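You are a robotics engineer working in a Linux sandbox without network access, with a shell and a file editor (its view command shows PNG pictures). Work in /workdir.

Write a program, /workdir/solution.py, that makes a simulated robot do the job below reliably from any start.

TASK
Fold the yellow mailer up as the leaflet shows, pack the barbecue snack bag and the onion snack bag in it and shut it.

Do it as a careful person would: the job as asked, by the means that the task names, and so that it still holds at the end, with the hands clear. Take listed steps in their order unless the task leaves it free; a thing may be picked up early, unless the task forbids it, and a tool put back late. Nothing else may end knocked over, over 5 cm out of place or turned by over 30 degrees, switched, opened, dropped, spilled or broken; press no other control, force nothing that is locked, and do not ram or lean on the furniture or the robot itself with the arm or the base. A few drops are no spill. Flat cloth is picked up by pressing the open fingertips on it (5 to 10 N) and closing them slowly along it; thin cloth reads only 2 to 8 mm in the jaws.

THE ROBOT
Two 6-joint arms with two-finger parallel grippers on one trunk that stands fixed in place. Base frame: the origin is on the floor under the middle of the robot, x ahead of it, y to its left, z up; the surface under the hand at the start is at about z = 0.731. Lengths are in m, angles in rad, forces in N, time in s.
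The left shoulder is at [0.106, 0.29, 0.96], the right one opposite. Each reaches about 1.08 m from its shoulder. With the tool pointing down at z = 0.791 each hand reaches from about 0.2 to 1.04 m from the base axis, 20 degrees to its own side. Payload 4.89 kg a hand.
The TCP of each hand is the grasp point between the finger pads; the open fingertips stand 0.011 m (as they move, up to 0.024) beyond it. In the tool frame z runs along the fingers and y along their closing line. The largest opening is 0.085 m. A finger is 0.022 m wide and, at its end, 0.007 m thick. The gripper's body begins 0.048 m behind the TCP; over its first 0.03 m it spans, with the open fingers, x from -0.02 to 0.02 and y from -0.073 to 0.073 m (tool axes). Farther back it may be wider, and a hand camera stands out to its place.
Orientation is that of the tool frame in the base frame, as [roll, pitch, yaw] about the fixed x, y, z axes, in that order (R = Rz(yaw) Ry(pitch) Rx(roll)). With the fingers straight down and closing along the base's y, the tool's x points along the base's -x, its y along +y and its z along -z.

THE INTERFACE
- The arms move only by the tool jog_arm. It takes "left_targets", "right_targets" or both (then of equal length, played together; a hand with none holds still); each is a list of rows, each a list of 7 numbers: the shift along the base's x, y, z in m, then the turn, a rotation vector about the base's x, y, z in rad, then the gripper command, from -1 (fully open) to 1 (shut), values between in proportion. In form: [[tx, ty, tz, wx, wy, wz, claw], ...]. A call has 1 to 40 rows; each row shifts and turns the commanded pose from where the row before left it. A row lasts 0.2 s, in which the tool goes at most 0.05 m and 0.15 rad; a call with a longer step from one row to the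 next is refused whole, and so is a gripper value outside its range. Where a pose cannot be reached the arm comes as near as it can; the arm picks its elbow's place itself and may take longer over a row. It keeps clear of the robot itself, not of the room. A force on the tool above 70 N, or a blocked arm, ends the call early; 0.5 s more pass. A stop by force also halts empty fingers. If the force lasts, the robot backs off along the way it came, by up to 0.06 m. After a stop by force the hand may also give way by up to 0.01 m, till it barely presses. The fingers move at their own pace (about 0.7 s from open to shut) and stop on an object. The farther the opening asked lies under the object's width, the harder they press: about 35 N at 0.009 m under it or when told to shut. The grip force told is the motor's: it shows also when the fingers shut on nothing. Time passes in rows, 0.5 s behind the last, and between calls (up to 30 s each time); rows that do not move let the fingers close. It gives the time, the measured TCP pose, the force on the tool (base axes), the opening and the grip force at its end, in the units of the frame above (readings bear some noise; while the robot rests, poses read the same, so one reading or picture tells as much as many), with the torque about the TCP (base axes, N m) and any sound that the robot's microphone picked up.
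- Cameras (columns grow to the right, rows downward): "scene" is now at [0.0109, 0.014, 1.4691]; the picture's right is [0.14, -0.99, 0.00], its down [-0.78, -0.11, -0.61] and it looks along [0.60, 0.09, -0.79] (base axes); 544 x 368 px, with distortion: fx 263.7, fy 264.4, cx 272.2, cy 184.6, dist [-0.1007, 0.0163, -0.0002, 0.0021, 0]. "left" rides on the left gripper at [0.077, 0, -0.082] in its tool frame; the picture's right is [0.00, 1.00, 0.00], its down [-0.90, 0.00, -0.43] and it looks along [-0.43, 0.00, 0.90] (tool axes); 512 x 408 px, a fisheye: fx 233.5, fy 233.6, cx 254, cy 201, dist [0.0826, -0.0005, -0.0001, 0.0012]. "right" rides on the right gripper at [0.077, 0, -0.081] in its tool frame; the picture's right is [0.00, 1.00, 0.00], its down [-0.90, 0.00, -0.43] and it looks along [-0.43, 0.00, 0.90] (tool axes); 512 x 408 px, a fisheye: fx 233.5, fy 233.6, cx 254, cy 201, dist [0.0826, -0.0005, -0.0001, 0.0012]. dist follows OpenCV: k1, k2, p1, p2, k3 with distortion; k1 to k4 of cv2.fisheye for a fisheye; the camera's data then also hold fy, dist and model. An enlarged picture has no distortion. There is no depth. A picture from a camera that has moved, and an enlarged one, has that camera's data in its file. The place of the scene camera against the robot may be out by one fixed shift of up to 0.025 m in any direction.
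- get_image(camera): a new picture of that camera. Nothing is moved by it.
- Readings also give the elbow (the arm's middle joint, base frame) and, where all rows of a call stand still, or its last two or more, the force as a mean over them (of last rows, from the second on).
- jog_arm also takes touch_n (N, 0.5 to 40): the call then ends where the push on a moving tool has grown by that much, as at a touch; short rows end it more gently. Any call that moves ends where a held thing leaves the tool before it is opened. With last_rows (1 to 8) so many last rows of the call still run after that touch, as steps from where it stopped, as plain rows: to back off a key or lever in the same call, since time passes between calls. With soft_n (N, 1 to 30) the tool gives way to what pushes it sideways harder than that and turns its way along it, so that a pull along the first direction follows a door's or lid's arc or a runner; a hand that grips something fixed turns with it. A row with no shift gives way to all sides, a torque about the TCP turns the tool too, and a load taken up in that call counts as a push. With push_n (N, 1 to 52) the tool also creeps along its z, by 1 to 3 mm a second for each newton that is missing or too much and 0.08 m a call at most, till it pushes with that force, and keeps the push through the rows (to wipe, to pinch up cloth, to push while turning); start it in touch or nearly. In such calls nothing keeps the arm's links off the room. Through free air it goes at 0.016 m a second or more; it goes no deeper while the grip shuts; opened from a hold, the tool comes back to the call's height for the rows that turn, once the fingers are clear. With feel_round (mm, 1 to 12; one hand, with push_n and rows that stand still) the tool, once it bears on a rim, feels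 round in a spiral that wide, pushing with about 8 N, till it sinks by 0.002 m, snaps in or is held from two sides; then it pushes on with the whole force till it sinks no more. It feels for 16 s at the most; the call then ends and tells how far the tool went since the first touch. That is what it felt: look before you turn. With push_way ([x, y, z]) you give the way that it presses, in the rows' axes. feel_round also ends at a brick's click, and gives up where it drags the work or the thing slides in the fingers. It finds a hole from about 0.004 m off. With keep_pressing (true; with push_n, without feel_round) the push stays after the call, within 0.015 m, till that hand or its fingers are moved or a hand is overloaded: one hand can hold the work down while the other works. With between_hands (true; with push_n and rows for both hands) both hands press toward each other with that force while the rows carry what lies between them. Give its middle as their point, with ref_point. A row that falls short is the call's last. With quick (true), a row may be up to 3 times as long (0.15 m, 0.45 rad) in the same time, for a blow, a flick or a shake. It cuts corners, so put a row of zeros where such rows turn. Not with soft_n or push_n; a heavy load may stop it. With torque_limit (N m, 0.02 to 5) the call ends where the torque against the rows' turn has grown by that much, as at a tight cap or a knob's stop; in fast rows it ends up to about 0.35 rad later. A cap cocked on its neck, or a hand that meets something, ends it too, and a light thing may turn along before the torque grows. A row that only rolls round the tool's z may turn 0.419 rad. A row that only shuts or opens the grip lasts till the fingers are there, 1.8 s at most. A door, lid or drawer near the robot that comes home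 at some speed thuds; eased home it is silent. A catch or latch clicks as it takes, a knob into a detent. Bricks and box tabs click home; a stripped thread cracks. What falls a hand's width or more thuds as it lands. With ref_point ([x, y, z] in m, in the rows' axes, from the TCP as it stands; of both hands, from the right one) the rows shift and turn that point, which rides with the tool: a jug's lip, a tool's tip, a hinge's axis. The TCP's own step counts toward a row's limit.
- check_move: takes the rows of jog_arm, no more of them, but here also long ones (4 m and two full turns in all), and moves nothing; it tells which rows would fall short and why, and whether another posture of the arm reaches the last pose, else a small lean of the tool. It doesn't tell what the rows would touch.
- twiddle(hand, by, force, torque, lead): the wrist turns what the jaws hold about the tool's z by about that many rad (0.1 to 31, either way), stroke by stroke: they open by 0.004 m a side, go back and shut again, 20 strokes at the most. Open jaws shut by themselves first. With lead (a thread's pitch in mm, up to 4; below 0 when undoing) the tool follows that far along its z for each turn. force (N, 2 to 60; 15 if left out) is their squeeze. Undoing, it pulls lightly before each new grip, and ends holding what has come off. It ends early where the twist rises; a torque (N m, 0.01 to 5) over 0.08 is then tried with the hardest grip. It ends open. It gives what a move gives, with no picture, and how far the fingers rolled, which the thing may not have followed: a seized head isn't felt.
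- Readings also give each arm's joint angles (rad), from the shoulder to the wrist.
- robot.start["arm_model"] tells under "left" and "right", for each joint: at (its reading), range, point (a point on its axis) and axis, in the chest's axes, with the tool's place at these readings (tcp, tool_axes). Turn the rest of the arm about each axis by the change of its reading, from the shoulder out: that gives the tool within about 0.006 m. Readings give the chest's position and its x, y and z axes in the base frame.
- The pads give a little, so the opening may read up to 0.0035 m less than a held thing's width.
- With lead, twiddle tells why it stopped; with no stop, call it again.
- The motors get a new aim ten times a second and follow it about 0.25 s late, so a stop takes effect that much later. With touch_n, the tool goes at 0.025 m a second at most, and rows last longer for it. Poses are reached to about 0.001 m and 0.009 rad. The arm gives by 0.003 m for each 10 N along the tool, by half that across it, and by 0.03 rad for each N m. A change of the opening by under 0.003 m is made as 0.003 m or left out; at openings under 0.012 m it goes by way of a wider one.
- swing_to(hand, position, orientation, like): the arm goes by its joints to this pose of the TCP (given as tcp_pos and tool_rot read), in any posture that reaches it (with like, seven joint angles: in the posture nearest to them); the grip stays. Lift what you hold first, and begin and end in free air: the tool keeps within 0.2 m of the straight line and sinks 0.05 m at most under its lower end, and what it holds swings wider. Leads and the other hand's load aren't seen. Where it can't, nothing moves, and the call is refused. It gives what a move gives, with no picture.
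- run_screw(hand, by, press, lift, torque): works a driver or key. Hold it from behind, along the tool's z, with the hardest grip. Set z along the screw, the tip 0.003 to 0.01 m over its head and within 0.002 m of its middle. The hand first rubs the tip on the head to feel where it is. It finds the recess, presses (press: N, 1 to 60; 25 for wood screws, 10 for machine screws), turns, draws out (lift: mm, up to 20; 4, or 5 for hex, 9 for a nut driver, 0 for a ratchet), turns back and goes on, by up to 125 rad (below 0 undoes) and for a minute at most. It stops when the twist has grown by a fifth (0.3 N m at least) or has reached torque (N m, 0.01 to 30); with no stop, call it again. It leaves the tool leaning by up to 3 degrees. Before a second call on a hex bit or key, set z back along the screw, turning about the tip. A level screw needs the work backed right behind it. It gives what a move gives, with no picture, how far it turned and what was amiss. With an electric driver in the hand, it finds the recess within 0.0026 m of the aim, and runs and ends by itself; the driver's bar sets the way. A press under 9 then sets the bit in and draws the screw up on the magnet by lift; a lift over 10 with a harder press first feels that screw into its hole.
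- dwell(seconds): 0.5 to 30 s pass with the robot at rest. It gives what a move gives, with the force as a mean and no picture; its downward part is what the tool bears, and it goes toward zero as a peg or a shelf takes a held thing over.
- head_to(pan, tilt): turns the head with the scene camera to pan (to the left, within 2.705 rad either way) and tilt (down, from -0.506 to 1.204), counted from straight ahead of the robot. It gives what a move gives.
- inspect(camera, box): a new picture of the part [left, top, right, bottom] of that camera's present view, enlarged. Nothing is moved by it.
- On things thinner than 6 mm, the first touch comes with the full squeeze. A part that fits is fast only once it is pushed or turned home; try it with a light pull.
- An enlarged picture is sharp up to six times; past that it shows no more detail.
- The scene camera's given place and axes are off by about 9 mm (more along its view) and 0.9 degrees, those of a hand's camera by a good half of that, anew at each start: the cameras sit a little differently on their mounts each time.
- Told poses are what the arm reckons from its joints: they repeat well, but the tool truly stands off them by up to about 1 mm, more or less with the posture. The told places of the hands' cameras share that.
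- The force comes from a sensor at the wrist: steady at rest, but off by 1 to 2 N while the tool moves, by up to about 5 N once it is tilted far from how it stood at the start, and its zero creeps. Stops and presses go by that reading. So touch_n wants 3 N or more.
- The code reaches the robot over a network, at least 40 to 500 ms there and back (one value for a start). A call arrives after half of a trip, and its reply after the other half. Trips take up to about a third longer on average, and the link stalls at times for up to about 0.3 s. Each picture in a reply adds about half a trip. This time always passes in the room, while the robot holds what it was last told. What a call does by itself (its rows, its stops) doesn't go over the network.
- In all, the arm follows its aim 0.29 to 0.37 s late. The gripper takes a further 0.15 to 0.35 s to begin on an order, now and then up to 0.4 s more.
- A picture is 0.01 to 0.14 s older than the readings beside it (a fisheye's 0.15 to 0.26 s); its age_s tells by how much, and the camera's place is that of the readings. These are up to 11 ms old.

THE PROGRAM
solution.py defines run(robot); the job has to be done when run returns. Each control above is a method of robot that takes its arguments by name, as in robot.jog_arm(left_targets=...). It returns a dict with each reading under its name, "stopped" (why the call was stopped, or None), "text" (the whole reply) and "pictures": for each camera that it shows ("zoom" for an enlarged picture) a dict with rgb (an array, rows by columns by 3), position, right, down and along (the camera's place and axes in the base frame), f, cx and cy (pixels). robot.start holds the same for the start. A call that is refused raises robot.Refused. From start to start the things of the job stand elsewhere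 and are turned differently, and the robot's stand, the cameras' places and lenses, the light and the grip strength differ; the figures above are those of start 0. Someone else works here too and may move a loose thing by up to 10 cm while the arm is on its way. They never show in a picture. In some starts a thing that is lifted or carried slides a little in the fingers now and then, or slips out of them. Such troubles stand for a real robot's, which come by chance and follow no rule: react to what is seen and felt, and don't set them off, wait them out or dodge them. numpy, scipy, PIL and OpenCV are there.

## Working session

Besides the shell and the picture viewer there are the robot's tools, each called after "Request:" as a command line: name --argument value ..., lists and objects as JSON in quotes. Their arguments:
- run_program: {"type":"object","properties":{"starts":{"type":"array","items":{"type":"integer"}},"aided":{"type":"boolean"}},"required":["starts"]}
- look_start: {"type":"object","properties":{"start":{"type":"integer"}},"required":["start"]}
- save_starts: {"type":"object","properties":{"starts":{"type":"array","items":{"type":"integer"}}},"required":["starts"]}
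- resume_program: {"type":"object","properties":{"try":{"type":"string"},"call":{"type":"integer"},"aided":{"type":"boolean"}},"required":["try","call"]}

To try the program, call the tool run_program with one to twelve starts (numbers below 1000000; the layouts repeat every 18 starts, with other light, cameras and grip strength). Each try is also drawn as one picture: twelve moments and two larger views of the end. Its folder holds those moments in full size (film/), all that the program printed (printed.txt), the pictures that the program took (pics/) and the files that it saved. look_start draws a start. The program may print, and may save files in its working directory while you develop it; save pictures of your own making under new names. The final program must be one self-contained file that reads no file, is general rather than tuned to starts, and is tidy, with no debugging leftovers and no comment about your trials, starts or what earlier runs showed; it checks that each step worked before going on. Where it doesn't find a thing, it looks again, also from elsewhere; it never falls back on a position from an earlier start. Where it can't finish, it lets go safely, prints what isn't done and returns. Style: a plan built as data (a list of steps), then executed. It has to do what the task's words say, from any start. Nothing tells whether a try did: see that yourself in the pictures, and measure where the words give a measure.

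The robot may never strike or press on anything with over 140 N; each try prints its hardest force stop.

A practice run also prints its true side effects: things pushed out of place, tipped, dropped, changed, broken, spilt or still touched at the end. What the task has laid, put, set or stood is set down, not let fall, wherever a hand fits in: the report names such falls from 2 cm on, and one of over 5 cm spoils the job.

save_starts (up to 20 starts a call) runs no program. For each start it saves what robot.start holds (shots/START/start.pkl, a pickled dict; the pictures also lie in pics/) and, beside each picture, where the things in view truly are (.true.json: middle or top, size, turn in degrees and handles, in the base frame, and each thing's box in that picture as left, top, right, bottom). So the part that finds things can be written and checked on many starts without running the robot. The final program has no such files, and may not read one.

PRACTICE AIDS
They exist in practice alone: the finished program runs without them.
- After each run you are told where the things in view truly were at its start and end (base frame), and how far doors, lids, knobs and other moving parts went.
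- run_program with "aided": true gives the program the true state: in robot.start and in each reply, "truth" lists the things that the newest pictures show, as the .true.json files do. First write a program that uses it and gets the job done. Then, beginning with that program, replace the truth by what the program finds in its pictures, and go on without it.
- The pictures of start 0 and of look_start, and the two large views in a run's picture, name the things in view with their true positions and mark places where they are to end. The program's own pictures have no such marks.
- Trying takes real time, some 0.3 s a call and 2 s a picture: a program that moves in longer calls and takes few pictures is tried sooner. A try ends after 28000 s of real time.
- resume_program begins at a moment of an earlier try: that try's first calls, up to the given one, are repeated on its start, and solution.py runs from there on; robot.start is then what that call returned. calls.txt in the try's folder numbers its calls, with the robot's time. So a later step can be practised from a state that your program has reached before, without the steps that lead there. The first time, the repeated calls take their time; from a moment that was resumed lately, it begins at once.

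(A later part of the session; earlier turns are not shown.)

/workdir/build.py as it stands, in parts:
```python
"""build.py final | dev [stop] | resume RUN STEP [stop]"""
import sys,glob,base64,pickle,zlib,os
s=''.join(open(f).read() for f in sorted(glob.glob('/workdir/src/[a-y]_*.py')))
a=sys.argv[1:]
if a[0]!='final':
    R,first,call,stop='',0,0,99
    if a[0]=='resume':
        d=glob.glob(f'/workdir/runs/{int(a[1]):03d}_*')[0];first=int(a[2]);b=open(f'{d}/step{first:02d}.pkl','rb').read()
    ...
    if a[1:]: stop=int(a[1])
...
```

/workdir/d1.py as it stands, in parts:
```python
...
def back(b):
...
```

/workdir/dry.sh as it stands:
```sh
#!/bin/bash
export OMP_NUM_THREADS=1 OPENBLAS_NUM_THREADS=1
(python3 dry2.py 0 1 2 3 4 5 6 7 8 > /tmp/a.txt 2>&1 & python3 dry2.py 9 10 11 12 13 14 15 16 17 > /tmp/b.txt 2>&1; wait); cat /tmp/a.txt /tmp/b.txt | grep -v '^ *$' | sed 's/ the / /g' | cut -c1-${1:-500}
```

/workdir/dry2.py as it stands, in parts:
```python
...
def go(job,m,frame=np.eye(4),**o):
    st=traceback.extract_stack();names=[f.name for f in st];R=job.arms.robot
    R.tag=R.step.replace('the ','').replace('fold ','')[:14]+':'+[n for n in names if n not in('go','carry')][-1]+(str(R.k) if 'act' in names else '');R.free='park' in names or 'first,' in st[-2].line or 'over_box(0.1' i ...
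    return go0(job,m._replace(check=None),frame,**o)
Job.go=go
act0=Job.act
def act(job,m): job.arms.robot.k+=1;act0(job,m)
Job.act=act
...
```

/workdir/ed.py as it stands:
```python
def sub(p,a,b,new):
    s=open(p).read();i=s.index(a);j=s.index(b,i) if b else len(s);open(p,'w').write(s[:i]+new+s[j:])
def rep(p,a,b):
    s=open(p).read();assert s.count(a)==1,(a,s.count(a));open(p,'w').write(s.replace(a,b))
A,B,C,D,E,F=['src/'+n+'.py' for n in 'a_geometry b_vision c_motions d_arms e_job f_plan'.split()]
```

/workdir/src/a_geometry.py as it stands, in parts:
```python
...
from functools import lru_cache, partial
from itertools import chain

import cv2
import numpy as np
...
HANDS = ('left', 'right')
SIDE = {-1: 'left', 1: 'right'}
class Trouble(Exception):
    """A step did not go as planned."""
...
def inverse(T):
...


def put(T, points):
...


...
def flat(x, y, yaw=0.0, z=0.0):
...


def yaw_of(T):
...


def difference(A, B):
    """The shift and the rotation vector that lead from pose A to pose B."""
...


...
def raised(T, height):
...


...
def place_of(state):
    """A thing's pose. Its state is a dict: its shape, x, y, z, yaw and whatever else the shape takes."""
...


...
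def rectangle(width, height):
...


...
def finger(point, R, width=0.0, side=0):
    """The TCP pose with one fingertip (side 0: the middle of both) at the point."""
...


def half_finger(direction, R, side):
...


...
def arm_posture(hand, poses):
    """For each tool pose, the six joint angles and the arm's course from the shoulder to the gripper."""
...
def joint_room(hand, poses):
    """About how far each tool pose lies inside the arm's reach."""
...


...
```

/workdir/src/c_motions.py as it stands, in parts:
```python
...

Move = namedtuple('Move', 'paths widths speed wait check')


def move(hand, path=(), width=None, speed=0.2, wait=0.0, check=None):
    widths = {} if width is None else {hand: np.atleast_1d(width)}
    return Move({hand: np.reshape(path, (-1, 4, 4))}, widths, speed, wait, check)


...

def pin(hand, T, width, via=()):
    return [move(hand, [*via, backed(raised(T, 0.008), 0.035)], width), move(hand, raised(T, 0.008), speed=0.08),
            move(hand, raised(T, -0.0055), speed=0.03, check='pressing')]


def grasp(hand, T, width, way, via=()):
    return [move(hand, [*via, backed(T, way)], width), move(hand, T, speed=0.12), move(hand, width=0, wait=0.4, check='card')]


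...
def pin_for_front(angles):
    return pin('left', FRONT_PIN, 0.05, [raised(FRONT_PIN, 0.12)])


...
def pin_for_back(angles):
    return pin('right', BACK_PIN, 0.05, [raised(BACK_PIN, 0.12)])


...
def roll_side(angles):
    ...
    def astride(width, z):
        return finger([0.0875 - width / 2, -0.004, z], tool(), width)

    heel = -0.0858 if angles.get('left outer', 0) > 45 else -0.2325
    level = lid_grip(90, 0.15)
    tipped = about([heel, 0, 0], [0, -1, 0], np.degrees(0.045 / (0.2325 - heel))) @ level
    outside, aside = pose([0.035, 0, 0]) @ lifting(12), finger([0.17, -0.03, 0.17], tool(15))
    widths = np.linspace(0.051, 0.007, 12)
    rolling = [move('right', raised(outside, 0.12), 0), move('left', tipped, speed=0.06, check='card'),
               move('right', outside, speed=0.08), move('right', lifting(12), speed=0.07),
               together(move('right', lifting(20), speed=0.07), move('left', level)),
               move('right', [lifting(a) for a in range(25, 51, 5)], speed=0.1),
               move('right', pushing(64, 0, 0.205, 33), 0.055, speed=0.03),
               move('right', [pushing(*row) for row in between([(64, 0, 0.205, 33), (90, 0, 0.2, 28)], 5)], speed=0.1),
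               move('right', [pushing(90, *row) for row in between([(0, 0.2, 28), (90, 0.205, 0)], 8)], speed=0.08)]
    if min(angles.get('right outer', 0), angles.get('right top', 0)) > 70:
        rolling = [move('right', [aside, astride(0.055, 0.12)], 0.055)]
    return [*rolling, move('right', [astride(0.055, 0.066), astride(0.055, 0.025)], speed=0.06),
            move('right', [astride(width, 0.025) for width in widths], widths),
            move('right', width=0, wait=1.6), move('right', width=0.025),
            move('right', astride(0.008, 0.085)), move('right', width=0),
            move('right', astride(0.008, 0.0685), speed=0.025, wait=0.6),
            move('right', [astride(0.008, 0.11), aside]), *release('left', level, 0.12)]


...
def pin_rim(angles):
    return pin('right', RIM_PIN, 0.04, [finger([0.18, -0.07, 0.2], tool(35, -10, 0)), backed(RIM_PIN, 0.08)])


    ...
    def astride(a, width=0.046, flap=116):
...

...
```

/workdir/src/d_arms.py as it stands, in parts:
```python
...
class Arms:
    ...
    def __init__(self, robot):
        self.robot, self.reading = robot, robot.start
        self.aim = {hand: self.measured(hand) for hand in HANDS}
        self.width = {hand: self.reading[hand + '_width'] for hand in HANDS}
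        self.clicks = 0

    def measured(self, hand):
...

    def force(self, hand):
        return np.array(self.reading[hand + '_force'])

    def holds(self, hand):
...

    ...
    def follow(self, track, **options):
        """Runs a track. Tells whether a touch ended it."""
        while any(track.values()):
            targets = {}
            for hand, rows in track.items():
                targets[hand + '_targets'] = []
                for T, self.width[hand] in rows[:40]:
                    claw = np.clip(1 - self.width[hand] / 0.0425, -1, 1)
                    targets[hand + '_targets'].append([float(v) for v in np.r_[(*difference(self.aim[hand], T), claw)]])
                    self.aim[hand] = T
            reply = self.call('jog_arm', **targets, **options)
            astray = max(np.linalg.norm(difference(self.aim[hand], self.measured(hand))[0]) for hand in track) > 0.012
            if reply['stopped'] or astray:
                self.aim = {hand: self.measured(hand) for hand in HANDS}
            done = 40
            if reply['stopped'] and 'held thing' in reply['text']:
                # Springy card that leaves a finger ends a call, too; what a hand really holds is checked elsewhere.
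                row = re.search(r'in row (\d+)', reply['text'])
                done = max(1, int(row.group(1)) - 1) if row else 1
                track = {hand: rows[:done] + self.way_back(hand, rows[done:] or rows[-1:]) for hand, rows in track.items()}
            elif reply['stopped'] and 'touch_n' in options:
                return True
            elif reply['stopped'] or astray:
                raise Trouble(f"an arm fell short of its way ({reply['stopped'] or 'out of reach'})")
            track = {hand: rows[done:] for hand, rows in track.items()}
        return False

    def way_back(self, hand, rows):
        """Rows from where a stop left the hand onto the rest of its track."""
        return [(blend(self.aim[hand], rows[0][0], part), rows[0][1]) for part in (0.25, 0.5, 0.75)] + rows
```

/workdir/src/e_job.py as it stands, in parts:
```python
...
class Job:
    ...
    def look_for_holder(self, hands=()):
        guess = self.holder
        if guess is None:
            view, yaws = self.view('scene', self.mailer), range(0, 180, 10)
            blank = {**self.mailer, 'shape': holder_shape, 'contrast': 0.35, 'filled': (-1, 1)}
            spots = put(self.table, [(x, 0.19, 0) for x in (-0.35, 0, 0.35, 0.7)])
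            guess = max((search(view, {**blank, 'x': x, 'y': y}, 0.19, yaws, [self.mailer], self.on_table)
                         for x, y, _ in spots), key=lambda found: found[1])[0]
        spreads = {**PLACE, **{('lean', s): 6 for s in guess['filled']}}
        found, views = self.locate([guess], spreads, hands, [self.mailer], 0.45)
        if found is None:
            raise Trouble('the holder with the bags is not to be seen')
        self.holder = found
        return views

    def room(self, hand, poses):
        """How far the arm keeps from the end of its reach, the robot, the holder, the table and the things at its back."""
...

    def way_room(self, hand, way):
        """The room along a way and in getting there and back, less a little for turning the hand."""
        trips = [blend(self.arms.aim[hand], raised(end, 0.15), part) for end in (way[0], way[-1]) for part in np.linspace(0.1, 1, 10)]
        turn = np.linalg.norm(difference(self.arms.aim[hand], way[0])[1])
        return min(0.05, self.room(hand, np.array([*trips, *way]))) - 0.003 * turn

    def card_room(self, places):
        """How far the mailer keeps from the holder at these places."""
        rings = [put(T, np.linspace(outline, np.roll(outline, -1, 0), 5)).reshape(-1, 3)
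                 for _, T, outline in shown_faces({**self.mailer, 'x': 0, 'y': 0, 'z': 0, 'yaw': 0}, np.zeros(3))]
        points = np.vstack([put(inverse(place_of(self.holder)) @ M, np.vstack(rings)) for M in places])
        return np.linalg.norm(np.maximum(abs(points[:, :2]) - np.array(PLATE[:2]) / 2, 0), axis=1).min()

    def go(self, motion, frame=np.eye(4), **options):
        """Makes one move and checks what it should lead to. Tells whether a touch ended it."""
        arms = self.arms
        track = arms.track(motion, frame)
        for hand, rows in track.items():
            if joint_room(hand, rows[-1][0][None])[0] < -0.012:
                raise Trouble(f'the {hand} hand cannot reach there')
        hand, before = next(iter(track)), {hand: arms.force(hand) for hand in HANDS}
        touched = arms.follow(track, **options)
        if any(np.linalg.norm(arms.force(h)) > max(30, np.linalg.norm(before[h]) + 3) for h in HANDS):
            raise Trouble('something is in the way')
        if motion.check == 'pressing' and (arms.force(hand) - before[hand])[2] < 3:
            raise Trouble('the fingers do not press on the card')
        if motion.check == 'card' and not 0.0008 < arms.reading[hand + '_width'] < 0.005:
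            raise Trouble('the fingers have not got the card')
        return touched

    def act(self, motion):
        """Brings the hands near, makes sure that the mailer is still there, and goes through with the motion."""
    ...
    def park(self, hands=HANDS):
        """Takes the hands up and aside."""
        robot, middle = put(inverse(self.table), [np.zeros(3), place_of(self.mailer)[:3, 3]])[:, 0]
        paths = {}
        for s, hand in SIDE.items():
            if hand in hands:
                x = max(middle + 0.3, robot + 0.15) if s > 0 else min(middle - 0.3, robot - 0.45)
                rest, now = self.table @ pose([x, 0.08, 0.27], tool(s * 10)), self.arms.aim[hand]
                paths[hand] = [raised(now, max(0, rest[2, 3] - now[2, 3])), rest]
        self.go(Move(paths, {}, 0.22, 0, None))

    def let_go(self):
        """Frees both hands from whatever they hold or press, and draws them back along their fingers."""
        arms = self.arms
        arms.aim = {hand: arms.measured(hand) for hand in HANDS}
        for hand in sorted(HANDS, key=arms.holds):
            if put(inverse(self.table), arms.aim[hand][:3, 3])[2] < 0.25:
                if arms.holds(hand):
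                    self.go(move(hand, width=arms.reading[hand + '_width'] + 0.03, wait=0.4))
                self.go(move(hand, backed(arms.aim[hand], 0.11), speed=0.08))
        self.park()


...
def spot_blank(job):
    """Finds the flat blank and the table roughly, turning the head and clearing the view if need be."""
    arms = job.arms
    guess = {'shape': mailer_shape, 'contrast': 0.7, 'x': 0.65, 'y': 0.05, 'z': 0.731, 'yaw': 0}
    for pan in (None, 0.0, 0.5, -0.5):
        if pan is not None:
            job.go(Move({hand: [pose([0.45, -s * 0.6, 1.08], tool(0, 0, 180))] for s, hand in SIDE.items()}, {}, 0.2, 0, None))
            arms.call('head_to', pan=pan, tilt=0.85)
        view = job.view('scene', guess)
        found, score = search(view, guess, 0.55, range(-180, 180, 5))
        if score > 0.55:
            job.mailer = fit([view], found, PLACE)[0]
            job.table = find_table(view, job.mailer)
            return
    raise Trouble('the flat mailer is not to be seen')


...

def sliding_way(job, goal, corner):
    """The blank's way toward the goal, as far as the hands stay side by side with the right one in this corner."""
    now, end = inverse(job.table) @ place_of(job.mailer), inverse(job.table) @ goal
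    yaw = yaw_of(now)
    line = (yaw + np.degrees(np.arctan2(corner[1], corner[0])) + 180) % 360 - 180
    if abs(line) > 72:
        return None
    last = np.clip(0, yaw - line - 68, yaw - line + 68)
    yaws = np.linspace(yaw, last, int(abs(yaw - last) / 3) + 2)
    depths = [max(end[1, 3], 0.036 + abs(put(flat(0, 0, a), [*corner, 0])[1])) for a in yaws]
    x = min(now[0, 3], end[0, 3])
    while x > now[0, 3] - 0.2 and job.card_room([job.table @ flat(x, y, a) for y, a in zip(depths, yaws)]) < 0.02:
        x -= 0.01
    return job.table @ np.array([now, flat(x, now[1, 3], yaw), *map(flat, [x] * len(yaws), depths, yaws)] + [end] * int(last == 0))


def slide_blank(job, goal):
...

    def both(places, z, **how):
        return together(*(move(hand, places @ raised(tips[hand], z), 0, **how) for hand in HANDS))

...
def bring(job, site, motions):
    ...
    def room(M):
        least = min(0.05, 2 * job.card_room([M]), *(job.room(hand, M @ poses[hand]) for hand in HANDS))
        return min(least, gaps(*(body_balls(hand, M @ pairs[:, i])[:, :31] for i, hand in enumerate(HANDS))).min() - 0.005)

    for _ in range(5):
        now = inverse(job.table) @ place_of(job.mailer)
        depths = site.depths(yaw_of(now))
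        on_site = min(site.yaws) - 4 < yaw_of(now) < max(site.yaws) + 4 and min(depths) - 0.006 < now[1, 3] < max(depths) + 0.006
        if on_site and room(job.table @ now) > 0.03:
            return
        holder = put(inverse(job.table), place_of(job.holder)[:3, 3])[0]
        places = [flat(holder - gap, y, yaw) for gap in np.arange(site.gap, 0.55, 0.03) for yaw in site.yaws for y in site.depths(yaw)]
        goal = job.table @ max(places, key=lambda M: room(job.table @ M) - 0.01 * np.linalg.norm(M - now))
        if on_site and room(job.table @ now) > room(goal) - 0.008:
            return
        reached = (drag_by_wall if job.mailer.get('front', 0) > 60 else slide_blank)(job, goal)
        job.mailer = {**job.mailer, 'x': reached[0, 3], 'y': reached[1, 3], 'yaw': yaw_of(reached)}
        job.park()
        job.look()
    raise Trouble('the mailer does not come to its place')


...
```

```bash
cd /workdir && python3 - <<'EOF'
exec(open('ed.py').read())
sub(E,"def sliding_way","    def both(places",'''def sliding_ways(job, goal):
    """Ways for the blank toward the goal on which the hands stay side by side, each with the right hand's corner."""
    now, end = inverse(job.table) @ place_of(job.mailer), inverse(job.table) @ goal
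    yaw = yaw_of(now)
    for corner in rectangle(0.274, 0.117):
        line = (yaw + np.degrees(np.arctan2(corner[1], corner[0])) + 180) % 360 - 180
        last = np.clip(0, yaw - line - 68, yaw - line + 68)
        if abs(line) < 72 and (last == 0 or abs(last) < abs(yaw) - 2):
            yaws = np.linspace(yaw, last, int(abs(yaw - last) / 3) + 2)
            depths = [max(end[1, 3], 0.036 + abs(put(flat(0, 0, a), [*corner, 0])[1])) for a in yaws]
            for x in now[0, 3] + np.arange(-0.2, 0.15, 0.02):
                way = [now, flat(x, now[1, 3], yaw), *map(partial(flat, x), depths, yaws)] + [end] * int(last == 0)
                yield job.table @ np.array(way), corner


def slide_blank(job, goal):
    """Moves the flat blank toward the goal with a fingertip in each of two opposite inner corners."""
    choices = []
    for way, corner in sliding_ways(job, goal):
        tips, rooms = {}, [job.card_room(way[1:]) - 0.008]
        for s, hand in SIDE.items():
            options = [finger([*(s * corner + np.sign(s * corner) * half_finger(np.eye(3)[:2], R, 0)), 0], R)
                       for R in (tool(0, 0, bearing) for bearing in (-90, 0, 90, 180))]
            room, tips[hand] = max(((job.way_room(hand, way @ T), T) for T in options), key=itemgetter(0))
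            rooms.append(room)
        length = np.linalg.norm(np.diff(way[:, :3, 3], axis=0), axis=1).sum()
        choices.append((min(rooms) - 0.02 * length - 0.002 * abs(yaw_of(inverse(goal) @ way[-1])), way, tips))
    if not choices:
        raise Trouble('the blank lies where it cannot be turned')
    _, way, tips = max(choices, key=itemgetter(0))

''')
sub(E,"    def way_room","    def card_room",'''    def way_room(self, hand, way):
        """The room along a way and over its ends, less a little for turning the wrist to get there and back."""
        rolls = arm_posture(hand, np.array([self.arms.aim[hand], way[0], way[-1]]))[0][:, 5]
        return min(0.05, self.room(hand, np.array([*way, *raised(way[[0, -1]], 0.15)]))) - 0.002 * abs(rolls - rolls[0]).sum()

''')
rep(E,"key=lambda found: found[1])[0]","key=itemgetter(1))[0]")
rep(A,"from itertools import chain\n","from itertools import chain\nfrom operator import itemgetter\n")
# pressing with a measured force
rep(C,"Move = namedtuple('Move', 'paths widths speed wait check')","Move = namedtuple('Move', 'paths widths speed wait press holds', defaults=[{}, 0.2, 0, 0, False])")
rep(C,"def move(hand, path=(), width=None, speed=0.2, wait=0.0, check=None):\n",'def move(hand, path=(), width=None, **how):\n    """A move of one hand. At its end it may wait, press down with a force, or have to hold something."""\n')
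rep(C,"widths, speed, wait, check)","widths, **how)")
rep(C,"raised(T, -0.0055), speed=0.03, check='pressing')","raised(T, -0.004), speed=0.03, press=force)")
rep(C,"def pin(hand, T, width, via=()):","def pin(hand, T, width, force, via):")
rep(C,"FRONT_PIN, 0.05, [","FRONT_PIN, 0.05, 18, [");rep(C,"BACK_PIN, 0.05, [","BACK_PIN, 0.05, 18, [");rep(C,"RIM_PIN, 0.04, [","RIM_PIN, 0.04, 11, [")
rep(C,"wait=0.4, check='card')","wait=0.4, holds=True)");rep(C,"speed=0.06, check='card')","speed=0.06, holds=True)")
rep(C,"astride(0.008, 0.0685), speed=0.025, wait=0.6)","astride(0.008, 0.07), speed=0.025, wait=0.4, press=13)")
sub(E,"    def go(self","    def act(",'''    def go(self, motion, frame=np.eye(4), **options):
        """Makes one move and checks what it should lead to. Tells whether a touch ended it."""
        arms = self.arms
        track = arms.track(motion, frame)
        for hand, rows in track.items():
            if joint_room(hand, rows[-1][0][None])[0] < -0.012:
                raise Trouble(f'the {hand} hand cannot reach there')
        hand, before = next(iter(track)), {hand: arms.force(hand) for hand in HANDS}
        touched = arms.follow(track, **options)
        if any(np.linalg.norm(arms.force(h)) > max(32, np.linalg.norm(before[h]) + 3) for h in HANDS):
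            raise Trouble('something is in the way')
        if motion.press:
            arms.press(hand, motion.press + before[hand][2])
        if motion.holds and not arms.holds(hand):
            raise Trouble(f'the {hand} hand has nothing in its grip')
        return touched

''')
rep(E,"Move(paths, {}, 0.22, 0, None))","Move(paths, wait=0.4))\n        self.arms.settle(hands)")
rep(E,", {}, 0.2, 0, None))","))")
rep(E,"        arms.aim = {hand: arms.measured(hand) for hand in HANDS}\n","")
rep(D,"                self.aim = {hand: self.measured(hand) for hand in HANDS}\n            done","                self.settle(track)\n            done")
rep(D,'''    def way_back(''','''    def settle(self, hands):
        """Takes the measured poses as the aims, as the robot does after a stop."""
        self.aim.update({hand: self.measured(hand) for hand in hands})

    def press(self, hand, force):
        """Sinks or lifts the hand by millimetres till it bears down with that force."""
        for _ in range(4):
            missing = force - self.force(hand)[2]
            if abs(missing) < 2.5:
                return
            self.follow(self.track(move(hand, raised(self.aim[hand], -min(missing / 2800, 0.0025)), wait=0.4), np.eye(4)))
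        if abs(force - self.force(hand)[2]) > 6:
            raise Trouble('the fingers find nothing to press on')

    def way_back(''')
rep('dry2.py',"m._replace(check=None)","m._replace(press=0,holds=False)")
EOF
./dry.sh 400; grep -h "F \[" runs/042_start13/log.txt | head -0; grep -n "gripper_force\|w 0.002" runs/03[0-9]*/log.txt | head -5 | cut -c1-200
```

```text
0 629s cpu 7 0.32,0.09,0 | 0.44,0.20,-135 | 0.48,0.17,0 | | 0.36,0.09,-16 | 0.36,0.09,-32 | | | 0.27,0.13,-32 | | | | | |
1 589s cpu 4 0.38,0.10,0 | 0.44,0.20,-135 | 0.45,0.13,-8 | | 0.33,0.09,-32 | | | | | | | | | |
2 584s cpu 4 0.38,0.09,0 | 0.53,0.12,-115 | 0.54,0.09,-8 | | 0.54,0.09,16 | | | | | | | | | |
3 606s cpu 5 0.32,0.09,0 | 0.53,0.12,-115 | 0.33,0.09,-8 | | 0.54,0.09,16 | | | | 0.45,0.09,16 | | | | | |
4 600s cpu 5 0.38,0.09,0 | 0.44,0.20,-135 | 0.51,0.13,-8 | | 0.42,0.09,-24 | | | | 0.30,0.09,-24 | | | | | |
5 609s cpu 5 0.32,0.10,0 | 0.41,0.23,-145 | 0.51,0.17,0 | | 0.48,0.09,-8 | | | | 0.30,0.13,-16 | | | | | |
6 588s cpu 4 0.38,0.10,0 | 0.44,0.17,-125 | 0.45,0.09,-16 | | 0.39,0.09,-24 | | | | | | | | | |
7 605s cpu 7 0.38,0.09,0 | 0.47,0.20,-135 | 0.45,0.13,-8 | | 0.54,0.09,16 | | | | 0.36,0.13,-16 | | | | | |
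8 633s cpu 9 0.41,0.10,0 | 0.50,0.12,-115 | 0.45,0.09,0 | | 0.45,0.09,16 | 0.39,0.09,24 | 0.45,0.09,-8 | | 0.30,0.09,-8 | | | | | |
9 626s cpu 8 0.32,0.10,0 | 0.47,0.17,-125 | 0.33,0.09,-16 | | 0.33,0.09,-24 | 0.36,0.09,-32 | | | 0.27,0.13,-32 | | | | | |
10 612s cpu 4 0.33,0.17,-89 0.47,0.09,0 | 0.47,0.20,-135 | 0.48,0.09,-16 | | 0.42,0.09,-24 | | | | | | | | | |
     raise front wa:slide_blank r room 2; raise front wa:park r joint 0; raise front wa:act2 l room 5; raise front wa:slide_blank l room 5
11 595s cpu 4 0.32,0.10,0 | 0.41,0.23,-145 | 0.54,0.13,-8 | | 0.39,0.09,-32 | | | | | | | | | |
12 600s cpu 5 0.35,0.10,0 | 0.53,0.12,-115 | 0.51,0.09,-8 | | 0.54,0.09,16 | | | | 0.51,0.09,16 | | | | | |
13 589s cpu 4 0.38,0.09,0 | 0.41,0.17,-125 | 0.42,0.09,-16 | | 0.42,0.09,-24 | | | | | | | | | |
14 674s cpu 11 0.32,0.09,0 | 0.53,0.20,-135 | 0.45,0.17,-8 | 0.54,0.17,0 | 0.33,0.09,-32 | 0.36,0.09,-32 | 0.36,0.13,-32 | 0.36,0.17,-16 | 0.30,0.17,-24 | | | | | |
     raise front wa:act3 r trunk 9; raise back wal:park arms6/23 22; left front ear:act3 l trunk 8
15 588s cpu 4 0.53,0.10,0 | 0.53,0.17,-125 | 0.54,0.09,-16 | | 0.54,0.09,16 | | | | | | | | | |
16 593s cpu 4 0.53,0.10,0 | 0.53,0.20,-135 | 0.54,0.09,-16 | | | | | | 0.48,0.09,-16 | | | | | |
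17 659s cpu 11 0.44,0.09,0 | 0.53,0.20,-135 | 0.54,0.17,0 | | 0.54,0.13,16 | 0.39,0.09,-32 | 0.36,0.13,-32 | 0.36,0.09,-24 | 0.36,0.17,-24 | | | | | |
     raise front wa:act3 arms1/25 14; raise front wa:act3 arms0/23 15; raise front wa:act3 r trunk 9
runs/031_start13/log.txt:15:grab right [ 0.0296 -0.0599  0.0598] F [0.1 0.  0.6] w 0.002 14.8
runs/031_start13/log.txt:30:grab right [ 0.0303 -0.0584  0.0598] F [-0.1 -0.5  0.4] w 0.002 14.6
runs/031_start13/log.txt:38:grab right [ 0.0433 -0.059   0.0575] F [0.2 0.4 0.2] w 0.002 14.8
runs/032_start13/log.txt:11:left_gripper_force: 0.1
runs/032_start13/log.txt:20:right_gripper_force: 15.1
```

```bash
cd /workdir && python3 - <<'EOF'
exec(open('ed.py').read())
rep(E,"self.arms.settle(hands)","self.arms.settle([hand for hand in hands if self.arms.miss(hand) > 0.003])")
rep(D,"max(np.linalg.norm(difference(self.aim[hand], self.measured(hand))[0]) for hand in track) > 0.012","max(map(self.miss, track)) > 0.012")
rep(D,"    def force(self","""    def miss(self, hand):
        return np.linalg.norm(difference(self.aim[hand], self.measured(hand))[0])

    def force(self""")
rep(E,"room(job.table @ now) > 0.03:","room(job.table @ now) > 0.02:")
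rep(E,"room(goal) - 0.008","room(goal) - 0.006")
EOF
python3 dry2.py 14 | cut -c1-400; python3 build.py dev
```

```text
14 623s cpu 7 0.32,0.09,0 | 0.53,0.20,-135 | 0.45,0.17,-8 | 0.54,0.17,0 | 0.33,0.09,-32 | | | | 0.30,0.17,-24 | | | | | |
     raise front wa:act3 r trunk 9; raise back wal:park arms6/23 22; left front ear:act3 l trunk 8; right back ear:act2 r room 7
```

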